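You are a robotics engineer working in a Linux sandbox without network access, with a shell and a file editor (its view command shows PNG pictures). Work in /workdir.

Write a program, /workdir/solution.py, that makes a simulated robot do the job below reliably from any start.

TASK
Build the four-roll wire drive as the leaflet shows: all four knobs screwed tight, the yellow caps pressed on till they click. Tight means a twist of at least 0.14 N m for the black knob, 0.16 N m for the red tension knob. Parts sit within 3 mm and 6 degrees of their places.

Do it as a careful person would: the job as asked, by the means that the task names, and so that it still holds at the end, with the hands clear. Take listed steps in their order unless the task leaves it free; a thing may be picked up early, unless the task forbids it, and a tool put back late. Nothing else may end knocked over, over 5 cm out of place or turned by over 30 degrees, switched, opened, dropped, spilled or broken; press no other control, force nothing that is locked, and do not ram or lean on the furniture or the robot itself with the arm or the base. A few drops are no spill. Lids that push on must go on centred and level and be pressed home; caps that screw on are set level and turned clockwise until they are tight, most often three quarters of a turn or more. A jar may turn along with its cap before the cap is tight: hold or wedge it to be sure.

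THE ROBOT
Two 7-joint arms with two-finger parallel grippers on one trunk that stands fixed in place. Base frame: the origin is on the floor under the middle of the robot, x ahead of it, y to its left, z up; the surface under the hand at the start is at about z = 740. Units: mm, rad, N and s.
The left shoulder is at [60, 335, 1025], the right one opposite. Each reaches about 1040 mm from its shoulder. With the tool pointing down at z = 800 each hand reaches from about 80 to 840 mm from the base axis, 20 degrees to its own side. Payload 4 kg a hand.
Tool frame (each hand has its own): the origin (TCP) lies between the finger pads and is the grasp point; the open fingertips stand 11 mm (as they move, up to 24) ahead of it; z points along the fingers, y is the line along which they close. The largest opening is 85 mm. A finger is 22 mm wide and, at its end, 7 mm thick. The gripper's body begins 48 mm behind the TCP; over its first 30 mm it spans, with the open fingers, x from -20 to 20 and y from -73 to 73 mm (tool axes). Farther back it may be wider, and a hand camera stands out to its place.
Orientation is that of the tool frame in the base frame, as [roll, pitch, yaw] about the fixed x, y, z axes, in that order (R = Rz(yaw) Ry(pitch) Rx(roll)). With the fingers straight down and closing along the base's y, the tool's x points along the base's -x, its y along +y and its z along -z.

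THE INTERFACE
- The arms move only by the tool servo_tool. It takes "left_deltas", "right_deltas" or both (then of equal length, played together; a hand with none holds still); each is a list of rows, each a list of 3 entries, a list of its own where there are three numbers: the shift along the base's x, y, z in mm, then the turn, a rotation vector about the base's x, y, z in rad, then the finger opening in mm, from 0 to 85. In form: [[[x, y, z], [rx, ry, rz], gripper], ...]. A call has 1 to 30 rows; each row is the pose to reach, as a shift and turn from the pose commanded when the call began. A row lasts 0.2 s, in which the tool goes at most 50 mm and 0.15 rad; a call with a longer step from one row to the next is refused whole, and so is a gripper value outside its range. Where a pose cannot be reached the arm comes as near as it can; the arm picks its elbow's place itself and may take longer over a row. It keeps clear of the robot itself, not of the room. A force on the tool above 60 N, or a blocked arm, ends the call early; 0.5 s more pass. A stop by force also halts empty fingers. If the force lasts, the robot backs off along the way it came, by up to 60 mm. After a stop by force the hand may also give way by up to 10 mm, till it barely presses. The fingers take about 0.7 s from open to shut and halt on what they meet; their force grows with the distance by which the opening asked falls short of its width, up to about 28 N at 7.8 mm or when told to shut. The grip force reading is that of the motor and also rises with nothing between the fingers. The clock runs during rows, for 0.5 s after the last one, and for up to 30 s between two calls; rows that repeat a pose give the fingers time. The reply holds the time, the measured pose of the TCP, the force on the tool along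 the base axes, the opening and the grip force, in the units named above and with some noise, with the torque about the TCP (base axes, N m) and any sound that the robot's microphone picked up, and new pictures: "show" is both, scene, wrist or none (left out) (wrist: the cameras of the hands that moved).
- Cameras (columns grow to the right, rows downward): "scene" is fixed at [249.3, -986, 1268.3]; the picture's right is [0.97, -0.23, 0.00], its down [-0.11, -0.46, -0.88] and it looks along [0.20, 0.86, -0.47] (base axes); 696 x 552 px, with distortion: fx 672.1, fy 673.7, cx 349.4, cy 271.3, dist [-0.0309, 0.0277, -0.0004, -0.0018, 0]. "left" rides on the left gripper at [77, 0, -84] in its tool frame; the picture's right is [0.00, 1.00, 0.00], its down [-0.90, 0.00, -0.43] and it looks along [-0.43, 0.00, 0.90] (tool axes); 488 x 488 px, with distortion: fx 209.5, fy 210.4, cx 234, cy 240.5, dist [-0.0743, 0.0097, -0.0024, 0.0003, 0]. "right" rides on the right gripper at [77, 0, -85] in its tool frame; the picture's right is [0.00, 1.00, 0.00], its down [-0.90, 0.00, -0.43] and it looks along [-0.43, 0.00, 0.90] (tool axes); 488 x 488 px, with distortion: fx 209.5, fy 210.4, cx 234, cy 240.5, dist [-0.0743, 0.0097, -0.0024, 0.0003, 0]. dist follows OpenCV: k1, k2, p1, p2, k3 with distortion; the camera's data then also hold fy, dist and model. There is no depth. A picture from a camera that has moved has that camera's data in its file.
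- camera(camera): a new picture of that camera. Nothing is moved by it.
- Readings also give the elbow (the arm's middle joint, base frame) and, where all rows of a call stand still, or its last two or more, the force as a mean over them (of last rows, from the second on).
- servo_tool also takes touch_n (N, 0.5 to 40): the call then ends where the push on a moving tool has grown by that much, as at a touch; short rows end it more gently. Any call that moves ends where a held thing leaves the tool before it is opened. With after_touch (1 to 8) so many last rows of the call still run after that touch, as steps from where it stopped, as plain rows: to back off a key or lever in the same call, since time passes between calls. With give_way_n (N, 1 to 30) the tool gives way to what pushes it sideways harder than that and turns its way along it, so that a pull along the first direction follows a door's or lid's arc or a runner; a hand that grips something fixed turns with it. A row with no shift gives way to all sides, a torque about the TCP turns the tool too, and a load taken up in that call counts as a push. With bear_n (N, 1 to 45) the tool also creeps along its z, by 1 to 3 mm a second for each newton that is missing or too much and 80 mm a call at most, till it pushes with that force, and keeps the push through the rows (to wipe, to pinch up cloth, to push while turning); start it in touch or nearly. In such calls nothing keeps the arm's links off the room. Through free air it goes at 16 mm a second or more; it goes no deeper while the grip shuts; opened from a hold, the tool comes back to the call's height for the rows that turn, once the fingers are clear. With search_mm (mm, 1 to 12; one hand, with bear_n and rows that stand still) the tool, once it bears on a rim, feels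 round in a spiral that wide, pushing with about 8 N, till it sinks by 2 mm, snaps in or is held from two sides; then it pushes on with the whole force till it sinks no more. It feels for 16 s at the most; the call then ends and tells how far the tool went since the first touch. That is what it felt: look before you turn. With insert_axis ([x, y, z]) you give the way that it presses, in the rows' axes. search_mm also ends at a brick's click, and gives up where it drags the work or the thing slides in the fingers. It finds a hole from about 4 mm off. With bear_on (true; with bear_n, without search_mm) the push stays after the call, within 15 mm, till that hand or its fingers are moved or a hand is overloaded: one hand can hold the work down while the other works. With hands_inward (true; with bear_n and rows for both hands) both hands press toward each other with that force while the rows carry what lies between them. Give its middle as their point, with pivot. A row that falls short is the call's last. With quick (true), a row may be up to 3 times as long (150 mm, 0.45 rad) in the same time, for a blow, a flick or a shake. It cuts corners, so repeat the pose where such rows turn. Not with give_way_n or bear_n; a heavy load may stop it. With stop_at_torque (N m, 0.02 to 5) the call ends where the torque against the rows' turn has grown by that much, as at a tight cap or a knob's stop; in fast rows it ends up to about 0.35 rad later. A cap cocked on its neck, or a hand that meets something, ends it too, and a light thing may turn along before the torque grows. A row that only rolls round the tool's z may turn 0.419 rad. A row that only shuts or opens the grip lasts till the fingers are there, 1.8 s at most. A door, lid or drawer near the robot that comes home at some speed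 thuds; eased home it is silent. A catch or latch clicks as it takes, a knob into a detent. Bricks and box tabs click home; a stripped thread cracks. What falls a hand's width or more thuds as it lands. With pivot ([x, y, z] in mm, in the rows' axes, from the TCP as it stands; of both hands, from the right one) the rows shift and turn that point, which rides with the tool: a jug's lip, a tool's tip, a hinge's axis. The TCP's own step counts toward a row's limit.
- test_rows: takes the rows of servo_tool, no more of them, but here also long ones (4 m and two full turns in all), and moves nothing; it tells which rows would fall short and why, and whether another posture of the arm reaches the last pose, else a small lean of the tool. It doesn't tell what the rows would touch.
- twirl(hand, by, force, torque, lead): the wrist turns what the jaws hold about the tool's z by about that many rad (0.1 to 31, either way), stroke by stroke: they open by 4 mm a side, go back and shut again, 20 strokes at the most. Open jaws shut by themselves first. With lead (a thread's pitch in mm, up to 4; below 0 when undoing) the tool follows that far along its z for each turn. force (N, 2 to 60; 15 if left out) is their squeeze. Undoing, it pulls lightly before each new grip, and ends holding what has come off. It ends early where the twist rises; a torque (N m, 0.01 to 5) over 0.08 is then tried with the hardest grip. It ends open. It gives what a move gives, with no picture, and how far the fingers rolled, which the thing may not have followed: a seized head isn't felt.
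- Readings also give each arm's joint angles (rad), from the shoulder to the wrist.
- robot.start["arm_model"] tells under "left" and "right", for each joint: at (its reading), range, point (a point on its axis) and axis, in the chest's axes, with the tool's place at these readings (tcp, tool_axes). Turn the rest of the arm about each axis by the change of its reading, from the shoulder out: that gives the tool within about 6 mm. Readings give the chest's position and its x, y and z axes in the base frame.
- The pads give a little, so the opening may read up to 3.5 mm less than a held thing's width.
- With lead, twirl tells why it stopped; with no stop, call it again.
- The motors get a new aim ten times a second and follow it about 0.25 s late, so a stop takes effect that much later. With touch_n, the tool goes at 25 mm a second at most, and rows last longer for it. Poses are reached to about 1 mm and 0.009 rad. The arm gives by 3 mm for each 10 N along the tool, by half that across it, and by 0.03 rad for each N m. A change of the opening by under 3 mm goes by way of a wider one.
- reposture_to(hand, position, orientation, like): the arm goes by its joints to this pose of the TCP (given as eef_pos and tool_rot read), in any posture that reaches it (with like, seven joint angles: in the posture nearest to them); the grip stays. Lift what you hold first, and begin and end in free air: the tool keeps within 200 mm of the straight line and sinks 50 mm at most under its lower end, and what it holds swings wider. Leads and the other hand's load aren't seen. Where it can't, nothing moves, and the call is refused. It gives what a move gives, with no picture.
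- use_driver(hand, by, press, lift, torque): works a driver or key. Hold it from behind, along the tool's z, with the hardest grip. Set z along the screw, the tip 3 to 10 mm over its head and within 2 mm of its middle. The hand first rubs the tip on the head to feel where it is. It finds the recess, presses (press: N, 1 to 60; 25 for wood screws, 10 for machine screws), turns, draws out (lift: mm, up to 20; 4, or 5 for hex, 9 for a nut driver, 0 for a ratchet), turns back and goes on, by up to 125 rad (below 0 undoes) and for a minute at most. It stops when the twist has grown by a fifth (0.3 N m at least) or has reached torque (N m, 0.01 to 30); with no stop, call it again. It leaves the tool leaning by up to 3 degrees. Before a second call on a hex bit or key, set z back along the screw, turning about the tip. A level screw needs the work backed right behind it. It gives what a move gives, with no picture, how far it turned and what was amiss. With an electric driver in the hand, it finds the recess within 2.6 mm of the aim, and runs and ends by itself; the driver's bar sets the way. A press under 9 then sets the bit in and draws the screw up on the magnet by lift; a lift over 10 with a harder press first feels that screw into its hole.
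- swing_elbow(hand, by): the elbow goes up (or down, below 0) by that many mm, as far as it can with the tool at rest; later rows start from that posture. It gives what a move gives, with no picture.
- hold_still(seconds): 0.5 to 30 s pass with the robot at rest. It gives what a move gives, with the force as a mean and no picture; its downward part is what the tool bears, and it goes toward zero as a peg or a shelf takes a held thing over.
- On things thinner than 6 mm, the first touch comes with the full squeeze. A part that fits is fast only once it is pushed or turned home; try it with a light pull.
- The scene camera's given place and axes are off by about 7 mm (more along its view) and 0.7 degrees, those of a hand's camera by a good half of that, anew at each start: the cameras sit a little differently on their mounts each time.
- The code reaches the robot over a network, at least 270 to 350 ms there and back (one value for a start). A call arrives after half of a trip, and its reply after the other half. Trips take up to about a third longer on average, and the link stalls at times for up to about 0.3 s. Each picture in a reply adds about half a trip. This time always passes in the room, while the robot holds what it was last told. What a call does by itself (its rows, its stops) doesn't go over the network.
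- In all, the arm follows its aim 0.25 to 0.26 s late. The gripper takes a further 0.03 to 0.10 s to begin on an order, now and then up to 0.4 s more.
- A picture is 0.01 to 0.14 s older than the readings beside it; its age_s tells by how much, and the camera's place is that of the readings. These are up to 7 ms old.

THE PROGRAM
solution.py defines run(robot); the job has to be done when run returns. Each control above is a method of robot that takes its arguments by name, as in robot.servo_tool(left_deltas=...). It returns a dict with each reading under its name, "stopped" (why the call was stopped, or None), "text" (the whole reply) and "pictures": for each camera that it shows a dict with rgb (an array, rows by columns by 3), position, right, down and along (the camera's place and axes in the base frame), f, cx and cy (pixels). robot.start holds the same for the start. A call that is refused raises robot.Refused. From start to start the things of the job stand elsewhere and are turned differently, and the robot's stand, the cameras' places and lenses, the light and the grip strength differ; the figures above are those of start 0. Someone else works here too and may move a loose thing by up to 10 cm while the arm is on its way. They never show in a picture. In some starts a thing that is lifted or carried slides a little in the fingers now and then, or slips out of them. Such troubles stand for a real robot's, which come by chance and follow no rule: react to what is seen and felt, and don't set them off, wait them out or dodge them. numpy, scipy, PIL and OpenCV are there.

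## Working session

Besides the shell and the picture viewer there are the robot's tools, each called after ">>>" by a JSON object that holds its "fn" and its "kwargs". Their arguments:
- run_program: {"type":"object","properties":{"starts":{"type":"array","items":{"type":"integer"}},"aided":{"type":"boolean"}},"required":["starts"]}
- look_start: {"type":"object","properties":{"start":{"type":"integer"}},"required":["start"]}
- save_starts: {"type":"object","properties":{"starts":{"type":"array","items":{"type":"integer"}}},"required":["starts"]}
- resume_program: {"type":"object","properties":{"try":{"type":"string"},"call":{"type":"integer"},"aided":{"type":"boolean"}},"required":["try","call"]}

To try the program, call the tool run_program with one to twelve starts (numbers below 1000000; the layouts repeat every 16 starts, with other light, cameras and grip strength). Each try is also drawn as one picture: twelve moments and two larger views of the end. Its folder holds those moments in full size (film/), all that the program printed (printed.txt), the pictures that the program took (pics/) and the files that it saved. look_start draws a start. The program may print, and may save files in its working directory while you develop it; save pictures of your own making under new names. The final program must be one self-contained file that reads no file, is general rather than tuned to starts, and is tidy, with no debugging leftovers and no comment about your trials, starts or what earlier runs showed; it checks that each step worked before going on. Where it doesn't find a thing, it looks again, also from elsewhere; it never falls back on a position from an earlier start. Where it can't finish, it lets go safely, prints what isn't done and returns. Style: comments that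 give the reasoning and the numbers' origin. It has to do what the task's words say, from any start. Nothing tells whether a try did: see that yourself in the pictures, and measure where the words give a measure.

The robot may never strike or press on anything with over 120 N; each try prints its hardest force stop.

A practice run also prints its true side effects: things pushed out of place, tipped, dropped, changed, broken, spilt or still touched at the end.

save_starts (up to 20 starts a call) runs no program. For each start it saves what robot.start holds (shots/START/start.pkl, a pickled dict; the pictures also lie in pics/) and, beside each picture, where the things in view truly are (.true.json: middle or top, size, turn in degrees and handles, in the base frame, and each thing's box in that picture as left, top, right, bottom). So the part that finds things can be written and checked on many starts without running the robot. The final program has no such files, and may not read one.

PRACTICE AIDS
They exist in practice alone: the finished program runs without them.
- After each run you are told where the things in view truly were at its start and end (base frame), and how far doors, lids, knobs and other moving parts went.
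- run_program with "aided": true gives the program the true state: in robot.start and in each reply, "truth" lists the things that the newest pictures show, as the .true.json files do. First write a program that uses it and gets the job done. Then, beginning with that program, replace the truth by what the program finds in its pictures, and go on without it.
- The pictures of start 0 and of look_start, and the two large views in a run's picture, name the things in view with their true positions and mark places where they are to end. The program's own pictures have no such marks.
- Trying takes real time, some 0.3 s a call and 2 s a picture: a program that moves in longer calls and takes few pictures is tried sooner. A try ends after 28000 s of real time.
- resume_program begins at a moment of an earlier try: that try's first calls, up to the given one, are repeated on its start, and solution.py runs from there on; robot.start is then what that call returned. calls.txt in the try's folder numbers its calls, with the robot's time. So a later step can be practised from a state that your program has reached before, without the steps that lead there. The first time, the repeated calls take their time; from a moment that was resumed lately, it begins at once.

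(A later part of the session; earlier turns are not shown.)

```bash
cd /workdir/dev; cat src/60_bench.py src/65_finder.py
```

```text
# ---------------------------------------------------------------- the bench

CELL = 2    # of the maps, which lie in the plate's frame
GRID = np.stack(np.meshgrid(np.arange(-320, 440, CELL), np.arange(-640, 680, CELL),
                            indexing="ij"), -1)
PLATE_BODY = block(PLATE_SIZE[0] + 4, PLATE_SIZE[1] + 4, -BOARD_DROP, 0, "blue", spacing=200)
LEAFLET_SLOPE = 1.75    # pictures from two sides show it leaning back by 30 degrees
LEAFLET_HEIGHT = 290
CLUTTER_HEIGHT = 80     # taken for all else that is larger than a part
TOO_LARGE = np.array([(60, 60), (20, 200)])     # rectangles that no part fills


def bounding_box(points):
    """Middle, (length, width) and direction of the smallest rectangle round the points."""
    middle, size, degrees = cv2.minAreaRect(np.float32(points))
    yaw = np.radians(degrees) + QUARTER * (size[0] < size[1])
    return np.array(middle), np.sort(size)[::-1], yaw


def largest(mask):
    """The largest connected piece of a mask."""
    labels, _ = ndimage.label(mask)
    return labels == 1 + np.bincount(labels.ravel(), minlength=2)[1:].argmax()


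def spanned(mask):
    """The upright rectangle that a mask fills, gaps and stray cells aside."""
    lines = []
    for axis in (1, 0):
        counts = mask.sum(axis)
        lines.append(largest(counts > 0.15 * counts.max()))
    return np.outer(*lines)


def joined(seed, mask):
    """All of a mask that hangs together with the seed."""
    return ndimage.binary_propagation(seed, mask=mask)


def cells(points):
    """The indices into a map for points in the plate's frame."""
    index = np.round((np.asarray(points)[..., :2] - GRID[0, 0]) / CELL).astype(int)
    return tuple(np.moveaxis(np.clip(index, 0, np.array(GRID.shape[:2]) - 1), -1, 0))


def find_plate(views):
    """The plate's rough pose from its blue top, or None if no view shows all of it."""
    z = BENCH_Z + BENCH_DROP
    found = []
    for view in views:
        r, g, b = cv2.split(cv2.GaussianBlur(np.float32(view.picture["rgb"]), (0, 0), 1) + 4)
        blue = largest((b > 1.28 * r) & (b > 1.05 * g) & (b > 50) & (view.clear > 0))
        if blue.any():
            pixels = np.argwhere(blue)[:, ::-1]
            middle, size, yaw = bounding_box(view.on_level(pixels, z)[:, :2])
            found.append((norm(size[::-1] - PLATE_SIZE), middle, wrap(yaw + QUARTER, np.pi)))
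    misfit, middle, yaw = min(found, key=first, default=(np.inf, 0, 0))
    return pose_of((*middle, z), turn(EZ * yaw)) if misfit < 25 else None


def learn_colours(hand, plate, views):
    """Balances a camera on the plate, and adds the colours that depend on the light.

    Strong light bleaches the board and the tops of the light parts, till they look alike.
    """
    def colours(xs, ys, z):
        points = apply(plate, lattice(xs, ys, (z,)))
        return np.vstack([sample(view.picture["rgb"], pixels)[view.sees(pixels)]
                          for view in views for pixels in [view.project(points)]])

    wood = colours(np.r_[-170:120:10], np.r_[-350:-170:10, 190:370:10], -BOARD_DROP)
    gain = BLUE / np.median(colours(np.r_[-50:50:10], np.r_[-110:110:10], 0), 0)
    hand.gain = gain * 157 / np.median(wood[:, 1] * gain[1])    # the palette's brightness for it
    wood = traits(wood * hand.gain).T
    richness = wood @ (0.5, 1, 0)       # 0.27 or more where it is not bleached
    for share, spread in ((1, (0.03, 0.025, 0.2)), (0.3, (0.02, 0.016, 0.15))):
        mean = np.median(wood[richness <= np.quantile(richness, share)], 0)
        doubt = np.clip(1 - mean @ (0.5, 1, 0) / 0.27, 0, 0.5)
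        hand.palette.append((mean, spread, dict(wood=1, bench=1, white=doubt, steel=doubt,
                                                brass=doubt, yellow=doubt)))
    pixels = np.vstack([view.picture["rgb"][::2, ::2].reshape(-1, 3) for view in views])
    brightest = pixels[pixels[:, 2] >= np.quantile(pixels[:, 2], 0.99)]
    glare = np.median(traits(brightest * hand.gain), 1)
    hand.palette.append((glare, (0.02, 0.018, 0.2), dict(white=1, steel=1, pin=0.6, brass=0.9)))


def calibrate(hands, plate, views):
    """Sets each camera's colours and mount, and gives the plate's exact pose."""
    for hand in hands:
        learn_colours(hand, plate, [view for view in views if view.hand is hand])
    near = [view for view in views if abs(view.eye[1] - plate[1, 3]) < 350]
    for solids, reaches in ((PLATE[:1], (14, 10, 7)), (PLATE, (5, 3, 2, 2))):
        plate = fit(solids, plate, near, (20, 20, 20, 0, 0, 0.1), reaches, hands=hands)
    return moved(plate, EZ * 0.4)       # its rounded edge makes it look that much lower


class Bench:
    """The plate's pose, maps of the heights round it, and the parts."""

    def __init__(self, plate, views):
        self.plate, self.to_plate = plate, inverse(plate)
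        self.screens = [(PLATE_BODY, plate)]
        self.loose, self.fitted = [], []
        looks, seen = self.from_above(views)
        on_plate = np.all(np.abs(GRID) <= np.array(PLATE_SIZE) / 2, -1)
        board = spanned(on_plate | (looks["wood"] > 0.5))
        self.corners = GRID[board].min(0) - CELL / 2, GRID[board].max(0) + CELL / 2
        self.ground = np.select([on_plate, board], [0.0, -BOARD_DROP], -BENCH_DROP)
        self.fixed = self.ground.copy()
        self.stamp(self.fixed, PLATE, plate)
        top = np.maximum.accumulate(spanned(looks["bench"] > 0.5))  # its far edge is out of sight
        top = ndimage.binary_erosion(top, iterations=2)
        self.add_obstacles(top & seen & (looks["green"] < 0.5) & (self.beyond(GRID).max(2) > 6))
        self.open = top & ~ndimage.binary_dilation(on_plate | (self.fixed > self.ground))

    def from_above(self, views):
        """Maps of each surface just over the board, and of where they are known.

        Every part on the board or on the bench cuts that level, so all views
        agree on its foot there, while its top smears out. Steep views count most.
        """
        local = np.dstack([GRID, np.full(GRID.shape[:2], 2 - BOARD_DROP)])
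        points = apply(self.plate, local)
        total, weights = 0, 1e-6
        for view in views:
            pixels = view.project(points)
            steep = unit(view.eye - points)[..., 2]
            seen = view.sees(pixels) & (steep > 0.55)
            seen[seen] = PLATE_BODY.entry(apply(self.to_plate, view.eye), local[seen]) > 1
            weight = np.float32(seen * steep ** 4)
            total = total + weight * [sample(layer, pixels) for layer in view.layers]
            weights = weights + weight
        return dict(zip(SURFACES, total / (255 * weights))), weights > 0.4

    def add_obstacles(self, covered):
        """Enters all that is larger than a part: the leaflet behind the plate, and clutter."""
        wide = np.any([ndimage.maximum_filter(ndimage.minimum_filter(covered, size), size)
                       for size in TOO_LARGE // CELL], 0)
        whole = joined(wide, ndimage.binary_opening(covered, iterations=3))
        leaflet = joined(largest(wide & (np.abs(GRID[..., 1]) < 150)), whole)
        clutter = joined(whole & ~leaflet, ndimage.binary_opening(covered))
        self.fixed[ndimage.binary_dilation(clutter, iterations=3)] = CLUTTER_HEIGHT - BENCH_DROP
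        if not leaflet.any():
            return
        # Medians find the line of its foot even where a part lies against it.
        columns = np.flatnonzero(leaflet.any(0))
        x, y = GRID[leaflet.argmax(0)[columns], columns].T
        step = len(columns) // 4
        slope = np.median((x[step:] - x[:-step]) / (y[step:] - y[:-step]))
        behind = (GRID @ (1, -slope) - np.median(x - slope * y)) / np.hypot(1, slope)
        sideways = GRID @ unit((slope, 1))
        foot = sideways[leaflet & (behind > 4) & (behind < 20)]
        under = np.maximum(foot.min() - sideways, sideways - foot.max()) < 4 + 0.1 * behind
        sheet = np.minimum(2 - BOARD_DROP + LEAFLET_SLOPE * behind, LEAFLET_HEIGHT - BENCH_DROP)
        self.fixed[under] = np.maximum(self.fixed, sheet)[under]
        self.foot = slope, np.median(x - slope * y), foot.min(), foot.max()  # DEV

    def stamp(self, heights, solids, pose):
        """Raises a map to the top of a shape."""
        for solid in solids:
            corners = apply(self.to_plate @ pose, solid.corners)
            outline = cv2.convexHull(np.int32(np.transpose(cells(corners)[::-1])))
            left, top, width, height = cv2.boundingRect(outline)
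            window = heights[top:top + height, left:left + width]
            canvas = np.zeros(window.shape, np.uint8)
            inside = cv2.fillConvexPoly(canvas, outline - (left, top), 1) > 0
            window[inside] = np.maximum(window[inside], corners[:, 2].max())

    def heights(self, parts):
        """A map of all that is fixed, and of these parts."""
        heights = self.fixed.copy()
        for part in parts:
            self.stamp(heights, part.kind.solids, part.pose)
        return heights

    def beyond(self, points):
        """How far points in the plate's frame lie beyond each of the board's four edges."""
        low, high = self.corners
        return np.concatenate([points[..., :2] - high, low - points[..., :2]], -1)

    def backdrop(self, view, pixels):
        """Which pixels look at the open bench, and not at the floor, the plate or the leaflet."""
        hits = view.on_level(pixels, self.plate[2, 3] - BENCH_DROP)
        return self.open[cells(apply(self.to_plate, hits))]

    def best_views(self, views, point, count):
        """The nearest views that show a point."""
        def shows(view):
            near = point + lattice((-8, 8), (-8, 8), (0,))
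            entries = PLATE_BODY.entry(apply(self.to_plate, view.eye), apply(self.to_plate, near))
            return view.sees(view.project(near)).all() and entries.min() >= 1
        return sorted(filter(shows, views), key=lambda view: norm(view.eye - point))[:count]

    def works(self, aside=None):
        """The (solid, pose) pairs of all that belongs on the plate by now, one part aside."""
        return [(solid, self.plate) for solid in PLATE[1:]] + [
            (solid, part.pose) for part in self.fitted if part is not aside
            for solid in part.kind.solids if solid.colour != "hole"]

    def missing(self):
        """The kinds of which fewer parts are known than the kit has."""
        return [kind for kind in KINDS
                if sum(part.kind is kind for part in self.fitted + self.loose) < len(kind.seats)]

    def admit(self, new):
        """Adds a part, if any. Of two in one place, or more than the kit has, the worst goes."""
        parts, self.loose = filter(None, self.loose + [new]), []
        for part in sorted(parts, key=lambda part: -part.merit):
            if part.kind in self.missing() and not any(map(part.overlaps, self.loose)):
                self.loose.append(part)


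# -------------------------------------------------------- finding the parts

ROAM = 14       # how far a part may be from the middle of its patch
RESTS = [turn(axis * QUARTER) for axis in (0 * EX, EX, EY, 2 * EX)]     # ways to lie
DICE = np.random.default_rng(0)
DEV = type('Dev', (), dict(best=None))  # DEV


def grounded(kind, pose, level):
    """The pose, raised or lowered till the part touches a level."""
    return moved(pose, EZ * (level - apply(pose, kind.points)[:, 2].min()))


def leans(pose):
    return np.abs(pose[2, :3]).max() < 1 - 1e-6


def guesses(kind, patch, whole):
    """The different level poses of a part at a patch, which may or may not be the whole of it."""
    middle, size, yaw = bounding_box(patch)
    tried = []
    for rest, eighth in itertools.product(RESTS, range(8)):
        rot = turn(EZ * eighth * np.pi / 4) @ rest
        extent = np.ptp(kind.points @ rot.T, axis=0)
        sides = np.ptp(kind.points @ rest.T, axis=0)[:2]
        smear = 0.2 * extent[2]     # a tall part's top adds to its patch, and so do shadows
        misfit = np.any(np.abs(extent[:2] + smear - size) > 11 + smear + 0.2 * extent[:2])
        if whole and (misfit or eighth % 2 and sides.max() > 1.3 * sides.min()):
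            continue
        pose = pose_of(-rot @ kind.middle, rot)
        form = kind.form(pose)
        if not any(np.allclose(form, other, atol=0.9) for other in tried):
            tried.append(form)
            yield pose_of((*middle, 0), turn(EZ * yaw)) @ pose


class Finder:
    """Finds and measures the parts."""

    def __init__(self, bench):
        self.bench = bench

    def supported(self, kind, pose):
        """Whether a part can lie so, if the board's edges are known to 3 mm."""
        local = apply(self.bench.to_plate @ pose, kind.points)
        beyond, height = self.bench.beyond(local).max(1), local[:, 2] + BOARD_DROP
        if np.any((beyond < -3) & (height < -2)):
            return False
        if leans(pose):
            return np.any((beyond < 3) & (height < 2))
        return height.min() < -2 or beyond.mean() < 3

    def rests(self, kind, pose):
        """The ways to lie near a level pose: on the board, on the bench, or across the edge."""
        bench, middle = self.bench, apply(pose, kind.middle)
        near = apply(bench.to_plate @ pose, kind.points)[::8, None, :2] + ROAM * circle(4)
        levels = bench.plate[2, 3] + np.unique(np.minimum(bench.ground[cells(near)], -BOARD_DROP))
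        found = [grounded(kind, pose, level) for level in levels]
        if len(levels) > 1:
            hinge = (EY, -EX, -EY, EX)[bench.beyond(apply(bench.to_plate, middle)).argmax()]
            length = np.ptp(apply(pose, kind.points) @ np.cross(hinge, EZ))
            for share in (0.5, 0.9):    # of its length that reaches beyond the edge
                rot = turn(hinge * np.arctan2(BENCH_DROP - BOARD_DROP, share * length))
                found.append(grounded(kind, turned_about(pose, middle, rot), levels[0]))
        return found

    def settle(self, kind, pose, views, reaches, may_lean=False):
        """The Match of a part that rests near a pose, on the same level."""
        level, screens = apply(pose, kind.points)[:, 2].min(), self.bench.screens
        if may_lean:
            pose = fit(kind.solids, pose, views, (8, 8, 2, 0.2, 0.2, 0.4), reaches, screens=screens)
            pose, reaches = grounded(kind, pose, level), reaches[-1:]
        pose = fit(kind.solids, pose, views, (8, 8, 0, 0, 0, 0.4), reaches, screens=screens)
        match = judge(kind, pose, views, screens, self.bench.backdrop)
        # The freedom to lean always makes for a slightly better fit, so it has to earn its place.
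        doubt = 0.06 * leans(pose) + 0.15 * (not self.supported(kind, pose))
        return replace(match, merit=match.merit * (1 - doubt))

    def identify(self, patch, views, kinds, whole=True):
        """The part that explains a patch best, as a whole or in some of it, or None."""
        steps = np.arange(-ROAM, ROAM + 1, 2) if whole else np.arange(-36, 37, 3)
        shifts, screens = lattice(steps, steps, (0,)), self.bench.screens
        rivals = [self.settle(kind, slide(kind.solids, rest, views, shifts, screens), views, (3,))
                  for kind in kinds for pose in guesses(kind, patch, whole)
                  for rest in self.rests(kind, self.bench.plate @ pose)]
        rivals = [self.settle(rival.kind, rival.pose, views, (4, 3, 2), leans(rival.pose))
                  for rival in sorted(rivals)[-6:]]
        rivals += [self.settle(rival.kind, rival.pose, views, (4, 3, 2, 2), may_lean=True)
                   for rival in sorted(rivals)[-2:]]
        # Only its axle tells one end of a pressure arm from the other.
        rivals += [self.settle(rival.kind, rival.pose @ pose_of(rot=turn(EZ * np.pi)), views, (2,))
                   for rival in sorted(rivals)[-2:] if rival.kind.period > np.pi]
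        best = max(rivals, default=None)
        DEV.rivals, DEV.best = sorted(rivals)[::-1], best  # DEV
        return Part(best.kind, best.pose, views, best.merit) if best and best.good else None

    def patches(self, covered):
        """The pieces of a map, each as a mask, that no known part accounts for."""
        known = self.bench.heights(self.bench.loose) > self.bench.fixed
        unknown = covered & ~ndimage.binary_dilation(known, iterations=2)
        labels, count = ndimage.label(ndimage.binary_opening(unknown))
        masks = sorted((labels == label for label in range(1, count + 1)), key=np.sum)[::-1]
        return [mask for mask in masks if mask.sum() * CELL ** 2 > 50]      # a quarter of a cap

    def take_stock(self, views, dropped=None):
        """Finds the loose parts anew, from the patches that their feet cover.

        At first each patch is taken for one whole part. But parts may touch, and
        glare may hide some of one, so what is still missing is sought in the rest.
        A part of the dropped kind may also lie on the plate, or lean on something.
        """
        def leads(wanted):
            for mask in self.patches(covered & bench.open):
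                colours = {colour for colour in looks if looks[colour][mask].mean() > 0.25}
                kinds = [kind for kind in wanted
                         if any(solid.colour in colours - {"hole", "pin"} for solid in kind.solids)]
                middle = apply(bench.plate, (*GRID[mask].mean(0), 10 - BOARD_DROP))
                yield GRID[mask], bench.best_views(views, middle, 4), kinds

        bench = self.bench
        bench.loose = []
        looks, seen = bench.from_above(views)
        covered = ndimage.binary_fill_holes((looks["bench"] < 0.35) & seen & bench.open)
        if dropped:
            bench.admit(StraySearch(bench, dropped, views).on_plate())
        for whole in (True, False, True):
            for patch, near, kinds in leads(bench.missing()):
                bench.admit(self.identify(patch, near, kinds, whole))
        for patch, near, kinds in leads(bench.missing()):
            if dropped in kinds:
                bench.admit(StraySearch(bench, dropped, near).find(patch, 18 - BOARD_DROP))

    def review(self, part, view):
        """Measures a loose part again in a close view. False if it is no longer there.

        One view tells little about height, so that comes from all views together.
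        """
        if part.stray:
            match = StraySearch(self.bench, part.kind, [view] + part.views).refine(part.pose)
            DEV.best = match  # DEV
            part.pose = match.pose
            return match.good
        patch = apply(self.bench.to_plate @ part.pose, part.kind.points)[:, :2]
        found = self.identify(patch, [view] + part.views[:3], [part.kind])
        if not found:
            return False
        match = self.settle(part.kind, found.pose, [view], (5, 3, 2))
        DEV.best = match  # DEV
        if not match.good or apart(match.pose, found.pose)[0] > 3:
            return False
        part.pose, part.views = match.pose, found.views
        return True

    def rise(self, part, views):
        """How far a part stands over the seat at its pose; inf if it is not seen there."""
        kind, screens = part.kind, self.bench.works(part)
        aside = 1 if len(views) > 1 else 0.1    # one view cannot tell a shift from a rise
        spread = (aside, aside, 5, 0, 0, 0 if kind.period else 0.3)
        pose = fit(kind.solids, part.pose, views, spread, (5, 3, 2, 2), screens=screens)
        DEV.best = judge(kind, pose, views, screens)  # DEV
        return (pose - part.pose)[2, 3] if judge(kind, pose, views, screens).good else np.inf


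class StraySearch:
    """Seeks a part that has fallen, and may lie at any height and angle."""

    def __init__(self, bench, kind, views):
        self.bench, self.kind = bench, kind
        self.views = sorted(views, key=lambda view: norm(view.eye - bench.plate[:3, 3]))[:6]
        self.works, self.heights = bench.works(), bench.heights(bench.fitted)
        known = [*bench.screens, *self.works, (LETTERING, bench.plate)]
        self.blind = [view.blind_to(known) for view in self.views]
        DEV.blind, DEV.best, DEV.rivals = self.blind, None, []  # DEV

    def on_plate(self):
        """The part, or None, where most views show its colour over the plate without a reason."""
        space = np.moveaxis(np.mgrid[-70:71:3, -135:136:3, 3:50:3], 0, -1)
        points, colour = apply(self.bench.plate, space), SURFACES.index(self.kind.solids[0].colour)
        votes = np.mean([sample(view.layers[colour] * view.clear, view.project(points))
                         for view in self.blind], 0)
        votes = ndimage.gaussian_filter(votes / 255, 1)
        DEV.votes = votes  # DEV
        cloud = space[joined(votes == votes.max(), votes > 0.6 * votes.max())]
        if votes.max() < 0.15:
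            return None
        return self.find(cloud[:, :2], cloud[:, 2].mean(), self.kind.seats)

    def refine(self, pose):
        """The Match near a pose. It has no merit if the part would float, or be inside others."""
        kind, views, works = self.kind, self.views, self.works
        pose = fit(kind.solids, pose, views, (8, 8, 8, 0.4, 0.4, 0.4), (6, 4, 3, 2), screens=works)
        match = judge(kind, pose, views, works)
        merit = (match.merit + judge(kind, pose, self.blind, works).merit) / 2
        local = apply(self.bench.to_plate @ pose, kind.points)
        over = local[:, 2] - self.heights[cells(local)]
        rests = over.min() < 5 and np.minimum(over, 0).mean() > -3
        return replace(match, merit=merit if rests else -np.inf)

    def shaken(self, pose):
        """A pose that is off by about as much as a fit can make good."""
        shift, spin = DICE.normal(0, [[4], [0.5]], (2, 3))
        return moved(turned_about(pose, apply(pose, self.kind.middle), turn(spin)), shift)

    def find(self, patch, height, likely=()):
        """The part, or None. Fits begin at a patch and at likely poses; the best are varied."""
        kind, plate = self.kind, self.bench.plate
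        shifts = lattice(np.r_[-30:31:3], np.r_[-30:31:3], np.r_[-12:13:4])
        starts = [slide(kind.solids, plate @ moved(pose, EZ * height), self.views + self.blind,
                        shifts, self.works) for pose in guesses(kind, patch, whole=False)]
        rivals = [self.refine(pose) for pose in starts + [plate @ pose for pose in likely]]
        for count in (8, 6, 4, 2, 1):
            parents = sorted(rivals)[-count:] * (24 // count)
            rivals += [self.refine(self.shaken(parent.pose)) for parent in parents]
        best = max(rivals)
        DEV.rivals, DEV.best = sorted(rivals)[::-1], best  # DEV
        sure = best.good and best.merit > 0 and best.edges > 0.42   # some edges match by chance
        return Part(kind, best.pose, self.views, best.merit, stray=True) if sure else None
```

```bash
cd /workdir/dev; cat src/70_plan.py
```

```text
# ----------------------------------------------------------------- planning

HOVER = 50              # over a grip, for the last look: the fingers then clear the tallest part
TURNS = np.arange(24) * np.pi / 12
RIGHTING = np.radians([-60, 30])    # leans a quarter turn apart that keep the camera off the bench
WOUND_UP = 2.45         # the last joint's angle when a knob is set on, so that it can turn far

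# Costs count in rows of motion; an easy move takes about 50.
REGRIP = 80             # for setting a part down and gripping it again
RETRY = 100             # for a grip that has been tried
POOR = 200              # from here on, roundabout ways are worth planning,
HOPELESS = 400          # and from here on, moves that only get the part away from where it lies

# Ways to find room for the fingers: cost, spare opening, margin round them, and shift aside.
SQUEEZES = [(0, 12, 6, 0), (10, 10, 2, 0), (20, 10, 2, 4), (20, 10, 2, -4),
            (25, 6, 2, 0), (40, 6, 2, 8), (40, 6, 2, -8)]


@dataclass(order=True)
class Move:
    """A way to grip a part, and where to take it."""
    cost: float
    hand: Hand = field(compare=False)
    load: Load = field(compare=False)
    grasp: np.ndarray = field(compare=False)    # the tool's pose when it grips
    opening: float = field(compare=False)
    release: np.ndarray = field(compare=False, default=None)    # and when it lets go
    direct: bool = field(compare=False, default=False)          # that is at the seat

    @property
    def hover(self):
        return moved(self.grasp, way_out(self.grasp) * HOVER)

    @property
    def target(self):
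        """The part's pose when it is let go."""
        return self.release @ inverse(self.load.grip)

    def repeats(self, other):
        return self.hand is other.hand and all(apart(self.grasp, other.grasp) < (10, 0.4))


def grip_on(handle, heading, lean):
    """The tool's pose in a part's frame, leaned about the line along which the pads close."""
    rot = turn(EZ * heading) @ tool_axes(0, EY * lean)
    tip = EZ * np.mean(handle.band) + rot[:, 2] * np.ptp(handle.band) / 2
    tip[2] = max(tip[2], handle.floor + 2 + PAD_WIDTH / 2 * abs(np.sin(lean)))
    return handle.frame @ pose_of(tip - rot[:, 2] * fingertip(handle.width), rot)


def overlap(handle, grip):
    """Along how many mm the pads touch a handle."""
    x, _, z = apply(inverse(grip) @ handle.frame, np.outer(np.arange(*handle.band, 0.5), EZ)).T
    return 0.5 * np.sum((np.abs(x) < PAD_WIDTH / 2) & (z < fingertip(handle.width)))


class Planner:
    """Finds grips, places and ways among what stands on the bench, one part aside."""

    def __init__(self, bench, aside=None):
        self.bench, self.widened = bench, {}
        self.heights = bench.heights(set(bench.loose + bench.fitted) - {aside})

    def lift(self, pose, points, margin):
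        """How far points at a pose must rise to clear all that is within margin of them."""
        if margin not in self.widened:
            shape = cv2.getStructuringElement(cv2.MORPH_ELLIPSE, (2 * margin // CELL + 1,) * 2)
            self.widened[margin] = cv2.dilate(np.float32(self.heights), shape)
        local = apply(self.bench.to_plate @ pose, points)
        return (self.widened[margin][cells(local)] - local[:, 2]).max()

    def route(self, hand, goal):
        """Poses that go straight up, over everything and straight down to the goal."""
        points = hand_points(round(max(hand.opening, hand.gap)))
        if hand.load:
            points = np.vstack([points, apply(inverse(hand.load.grip), hand.load.part.kind.points)])
        ends = hand.span(hand.aim, goal)
        way = np.linspace(*ends, 40)
        # A part may have been moved since it was seen, so allow for the tallest anywhere.
        floor = self.bench.plate[2, 3] - BOARD_DROP + HOVER
        for stop in way:
            pose = pose_at(stop)
            wrist = apply(pose, -WRIST * EZ) - hand.shoulder    # the elbow folds to 275 mm at most
            folded = np.sqrt(280 ** 2 - norm(wrist[:2]) ** 2) - wrist[2] if norm(wrist) < 280 else 0
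            stop[2] += max(0, folded, self.lift(pose, points, 20) + 12,
                           floor - apply(pose, points)[:, 2].min())
        for _ in range(500):    # like a string pulled taut over the obstacles
            way[1:-1, 2] = np.maximum(way[1:-1, 2], (way[:-2, 2] + way[2:, 2]) / 2)
        rise, fall = (paced(leg, 35) if abs(leg[1][2] - leg[0][2]) > 8 else [pose_at(leg[1])]
                      for leg in ([ends[0], way[0]], [way[-1], ends[1]]))
        return rise + paced(way) + fall

    def room(self, pose, handle, tool):
        """The best way to make room for the fingers near a tool pose: (cost, grasp, opening).

        They may open less, pass closer, stand to one side or stay higher up.
        """
        best, out = (np.inf, tool, 0), way_out(tool)
        for cost, spare, margin, aside in SQUEEZES:
            opening = round(handle.width + spare)
            points = np.vstack([hand_points(opening), hand_points(round(handle.width))])
            grasp = tool @ pose_of(EX * aside)
            lift = 2 + max(self.lift(moved(grasp, out * way), points, margin)
                           for way in (0, HOVER / 2, HOVER))
            grasp = moved(grasp, out * max(lift, 0) / out[2])
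            touching = overlap(handle, inverse(pose) @ grasp)
            if touching >= 4:
                best = min(best, (cost + 300 / touching, grasp, opening), key=first)
            if lift <= 0:
                break
        return best

    def grips(self, part, handles, hands, leans):
        """The moves, as yet without a place to go, that grip a part where it lies."""
        kind, poses, found = part.kind, [part.pose], []
        if kind.two_sided and tilt_of(part.pose) > 1 and handles is kind.handles:
            poses.append(part.pose @ pose_of(2 * kind.middle, turn(EY * np.pi)))
        for pose, handle, lean in itertools.product(poses, handles, leans):
            x, y, _ = pose[:3, :3].T @ (EZ if 0.05 < tilt_of(pose) < np.pi - 0.05 else EX)
            for heading in handle.headings or np.arctan2(y, x) + TURNS:
                tool = pose @ grip_on(handle, heading, lean)
                slant = 0.7 if handle.headings else 0.2     # of the closing line, at most
                if tool[2, 2] > -0.45 or lean and abs(tool[2, 1]) > slant:
                    continue
                risk, grasp, opening = self.room(pose, handle, tool)
                # A part turns in a pinch till it lies flat, the more so the wider that is.
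                risk += 25 * kind.handles.index(handle) if handle in kind.handles else handle.width
                for hand in hands:
                    cost = risk + 20 * (hand.strain(grasp) + 1 + grasp[2, 2])
                    if cost < np.inf:
                        cost += rows_between(hand, hand.aim, grasp)
                        load = Load(part, handle, inverse(pose) @ grasp)
                        found.append(Move(cost, hand, load, grasp, opening))
        return sorted(found)

    def direct(self, grips, seat):
        """The moves that take a part straight to its seat."""
        for move in grips:
            hand, kind, grip = move.hand, move.load.part.kind, move.load.grip
            x, y, _ = seat[:3, 3] - hand.shoulder
            wound_up = np.arctan2(y, x) + WOUND_UP - yaw_of(seat)
            for heading in kind.headings or (wound_up,):
                spin = heading + yaw_of(self.bench.plate) - yaw_of(seat @ grip)
                if kind.period:
                    if abs(wrap(spin, kind.period)) > 0.15:
                        continue
                    spin -= wrap(spin, kind.period)
                release = moved(seat, rot=turn(EZ * spin)) @ grip
                cost = 20 * hand.strain(moved(release, EZ * HOVER)) + 20 * hand.strain(release)
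                if cost < np.inf:
                    cost += move.cost + rows_between(hand, move.grasp, release)
                    yield replace(move, cost=cost, release=release, direct=True)

    def spots(self, kind, near):
        """Free places on the board for a part, nearest first."""
        free = ndimage.distance_transform_edt(self.heights == -BOARD_DROP) * CELL
        needed = np.linalg.norm(kind.points - kind.middle, axis=1).max() + 8
        places, free = GRID[::15, ::15].reshape(-1, 2), free[::15, ::15].ravel()
        places = apply(self.bench.plate, np.c_[places, np.full(len(places), -BOARD_DROP)])
        costs = np.linalg.norm(places - near, axis=1) - 8 * np.minimum(free - needed, 30)
        return [places[i] for i in np.argsort(costs) if free[i] >= needed]

    def releases(self, move, spot, *tilts):
        """The moves that set a gripped part down on a spot, tilted in one of these ways."""
        hand, kind, grip = move.hand, move.load.part.kind, move.load.grip
        found = []
        for tilt, yaw in itertools.product(tilts, TURNS[::2]):
            rot = turn(EZ * yaw) @ tilt
            foot = EZ * (kind.points @ rot[2]).min() + rot @ kind.middle * (1, 1, 0)
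            release = pose_of(spot - foot, rot) @ grip
            strain = hand.strain(release) if release[2, 2] < -0.35 else np.inf
            if strain < np.inf:
                fall = max(0, self.lift(release, hand_points(move.opening), 8) + 1)
                if fall < (2 if rot[2, 2] > 0.9 else 6):    # what is laid down cannot topple
                    cost = move.cost + rows_between(hand, move.grasp, release)
                    cost += 20 * (strain + 1 + release[2, 2])
                    found.append(replace(move, cost=cost, release=moved(release, EZ * fall)))
        return sorted(found)

    def standings(self, grips, spots):
        """The moves that stand a part upright on a spot."""
        from_above = [move for move in grips if move.load.grip[2, 2] < -0.35][:8]
        for spot, move in itertools.product(spots, from_above):
            yield from self.releases(move, spot, np.eye(3))[:1]

    def layings(self, grips, spots, stands, hands):
        """The moves that lay a part on a spot so that the next one can set it up on a stand."""
        slanted = [move for move in grips if abs(move.load.grip[2, 2]) < 0.9][:40]
        for spot, move in itertools.product(spots, slanted):
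            kind, tilt = move.load.part.kind, turn(move.load.grip[:3, 1] * QUARTER)
            for found in self.releases(move, spot, tilt, tilt.T):
                laid = Part(kind, grounded(kind, found.target, spot[2]))
                onward = self.standings(self.grips(laid, kind.handles, hands, RIGHTING), stands)
                for standing in itertools.islice(onward, 1):
                    yield replace(found, cost=found.cost + standing.cost + REGRIP)

    def fetchings(self, grips, spots):
        """The moves that only take a part into the open, tilted as it is."""
        for spot, move in itertools.product(spots, grips[:8]):
            for found in self.releases(move, spot, move.load.part.pose[:3, :3])[:1]:
                yield replace(found, cost=found.cost + HOPELESS)

    def plan(self, part, seat, hands, failed):
        """The next move for a part: to its seat, else upright to a spot from which that works.

        A part that stands on its head is laid on its side first, since the hand cannot
        lean by much more than 60 degrees over the bench. One that has fallen into
        a corner is fetched out with a pinch. None if it cannot be gripped at all.
        """
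        def untried(handles, leans):
            return sorted(replace(move, cost=move.cost + RETRY * sum(map(move.repeats, failed)))
                          for move in self.grips(part, handles, hands, leans))

        def serves(spot):
            return any(max(hand.strain(pose_of(place + EZ * 60, tool_axes(0)))
                           for place in (spot - EZ * 40, seat[:3, 3])) < 0.8 for hand in hands)

        kind = part.kind
        best = min(self.direct(untried(kind.handles, TURNS[:1]), seat), default=None)
        if best and best.cost < POOR:
            return best
        grips = untried(kind.handles, TURNS)
        spots = self.spots(kind, (part.middle + seat[:3, 3]) / 2)
        stands = list(filter(serves, spots))
        options = [replace(best, cost=best.cost - REGRIP)] if best else []
        options += itertools.islice(self.standings(grips, stands), 16)
        if not options or min(options).cost > POOR:
            options += itertools.islice(self.layings(grips, spots, stands[::8], hands), 16)
        if not options or min(options).cost > HOPELESS:
            options += itertools.islice(self.fetchings(untried(part.pinches(), TURNS), spots), 24)
        return min(options, default=None)

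    def sweep(self, part, hand):
        """From where to where the closed fingers can push a part aside, low down and into the open.

        Chance decides between near equals, so that a way that fails is not taken for ever.
        """
        points, found = apply(part.pose, part.kind.points), []
        for way, heading in itertools.product(np.c_[circle(12), np.zeros(12)], ACROSS + ALONG):
            tool = pose_of(part.middle + EZ * fingertip(0), tool_axes(heading))
            behind = ((points - part.middle) @ way).min() - PAD_WIDTH
            poses = [moved(tool, way * (behind + step)) for step in np.linspace(0, 45, 10)]
            lift = 2 + max(self.lift(pose, hand_points(0), 2) for pose in poses)
            if part.middle[2] + lift < points[:, 2].max() - 3 and hand.strain(poses[0]) < np.inf:
                climb = self.lift(pose_of(way * 30), points, 2)
                ends = [moved(pose, EZ * lift) for pose in (poses[0], poses[-1])]
                found.append((lift + climb + DICE.normal(0, 4), ends))
        if not found:
            raise Setback("there is no room for the fingers round it")
        return min(found, key=first)[1]


def rows_between(hand, start, end):
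    change = np.abs(np.diff(hand.span(start, end), axis=0))[0]
    return max(norm(change[:3]) / ROW_SHIFT, (norm(change[3:6]) + change[6]) / ROW_TURN)
```

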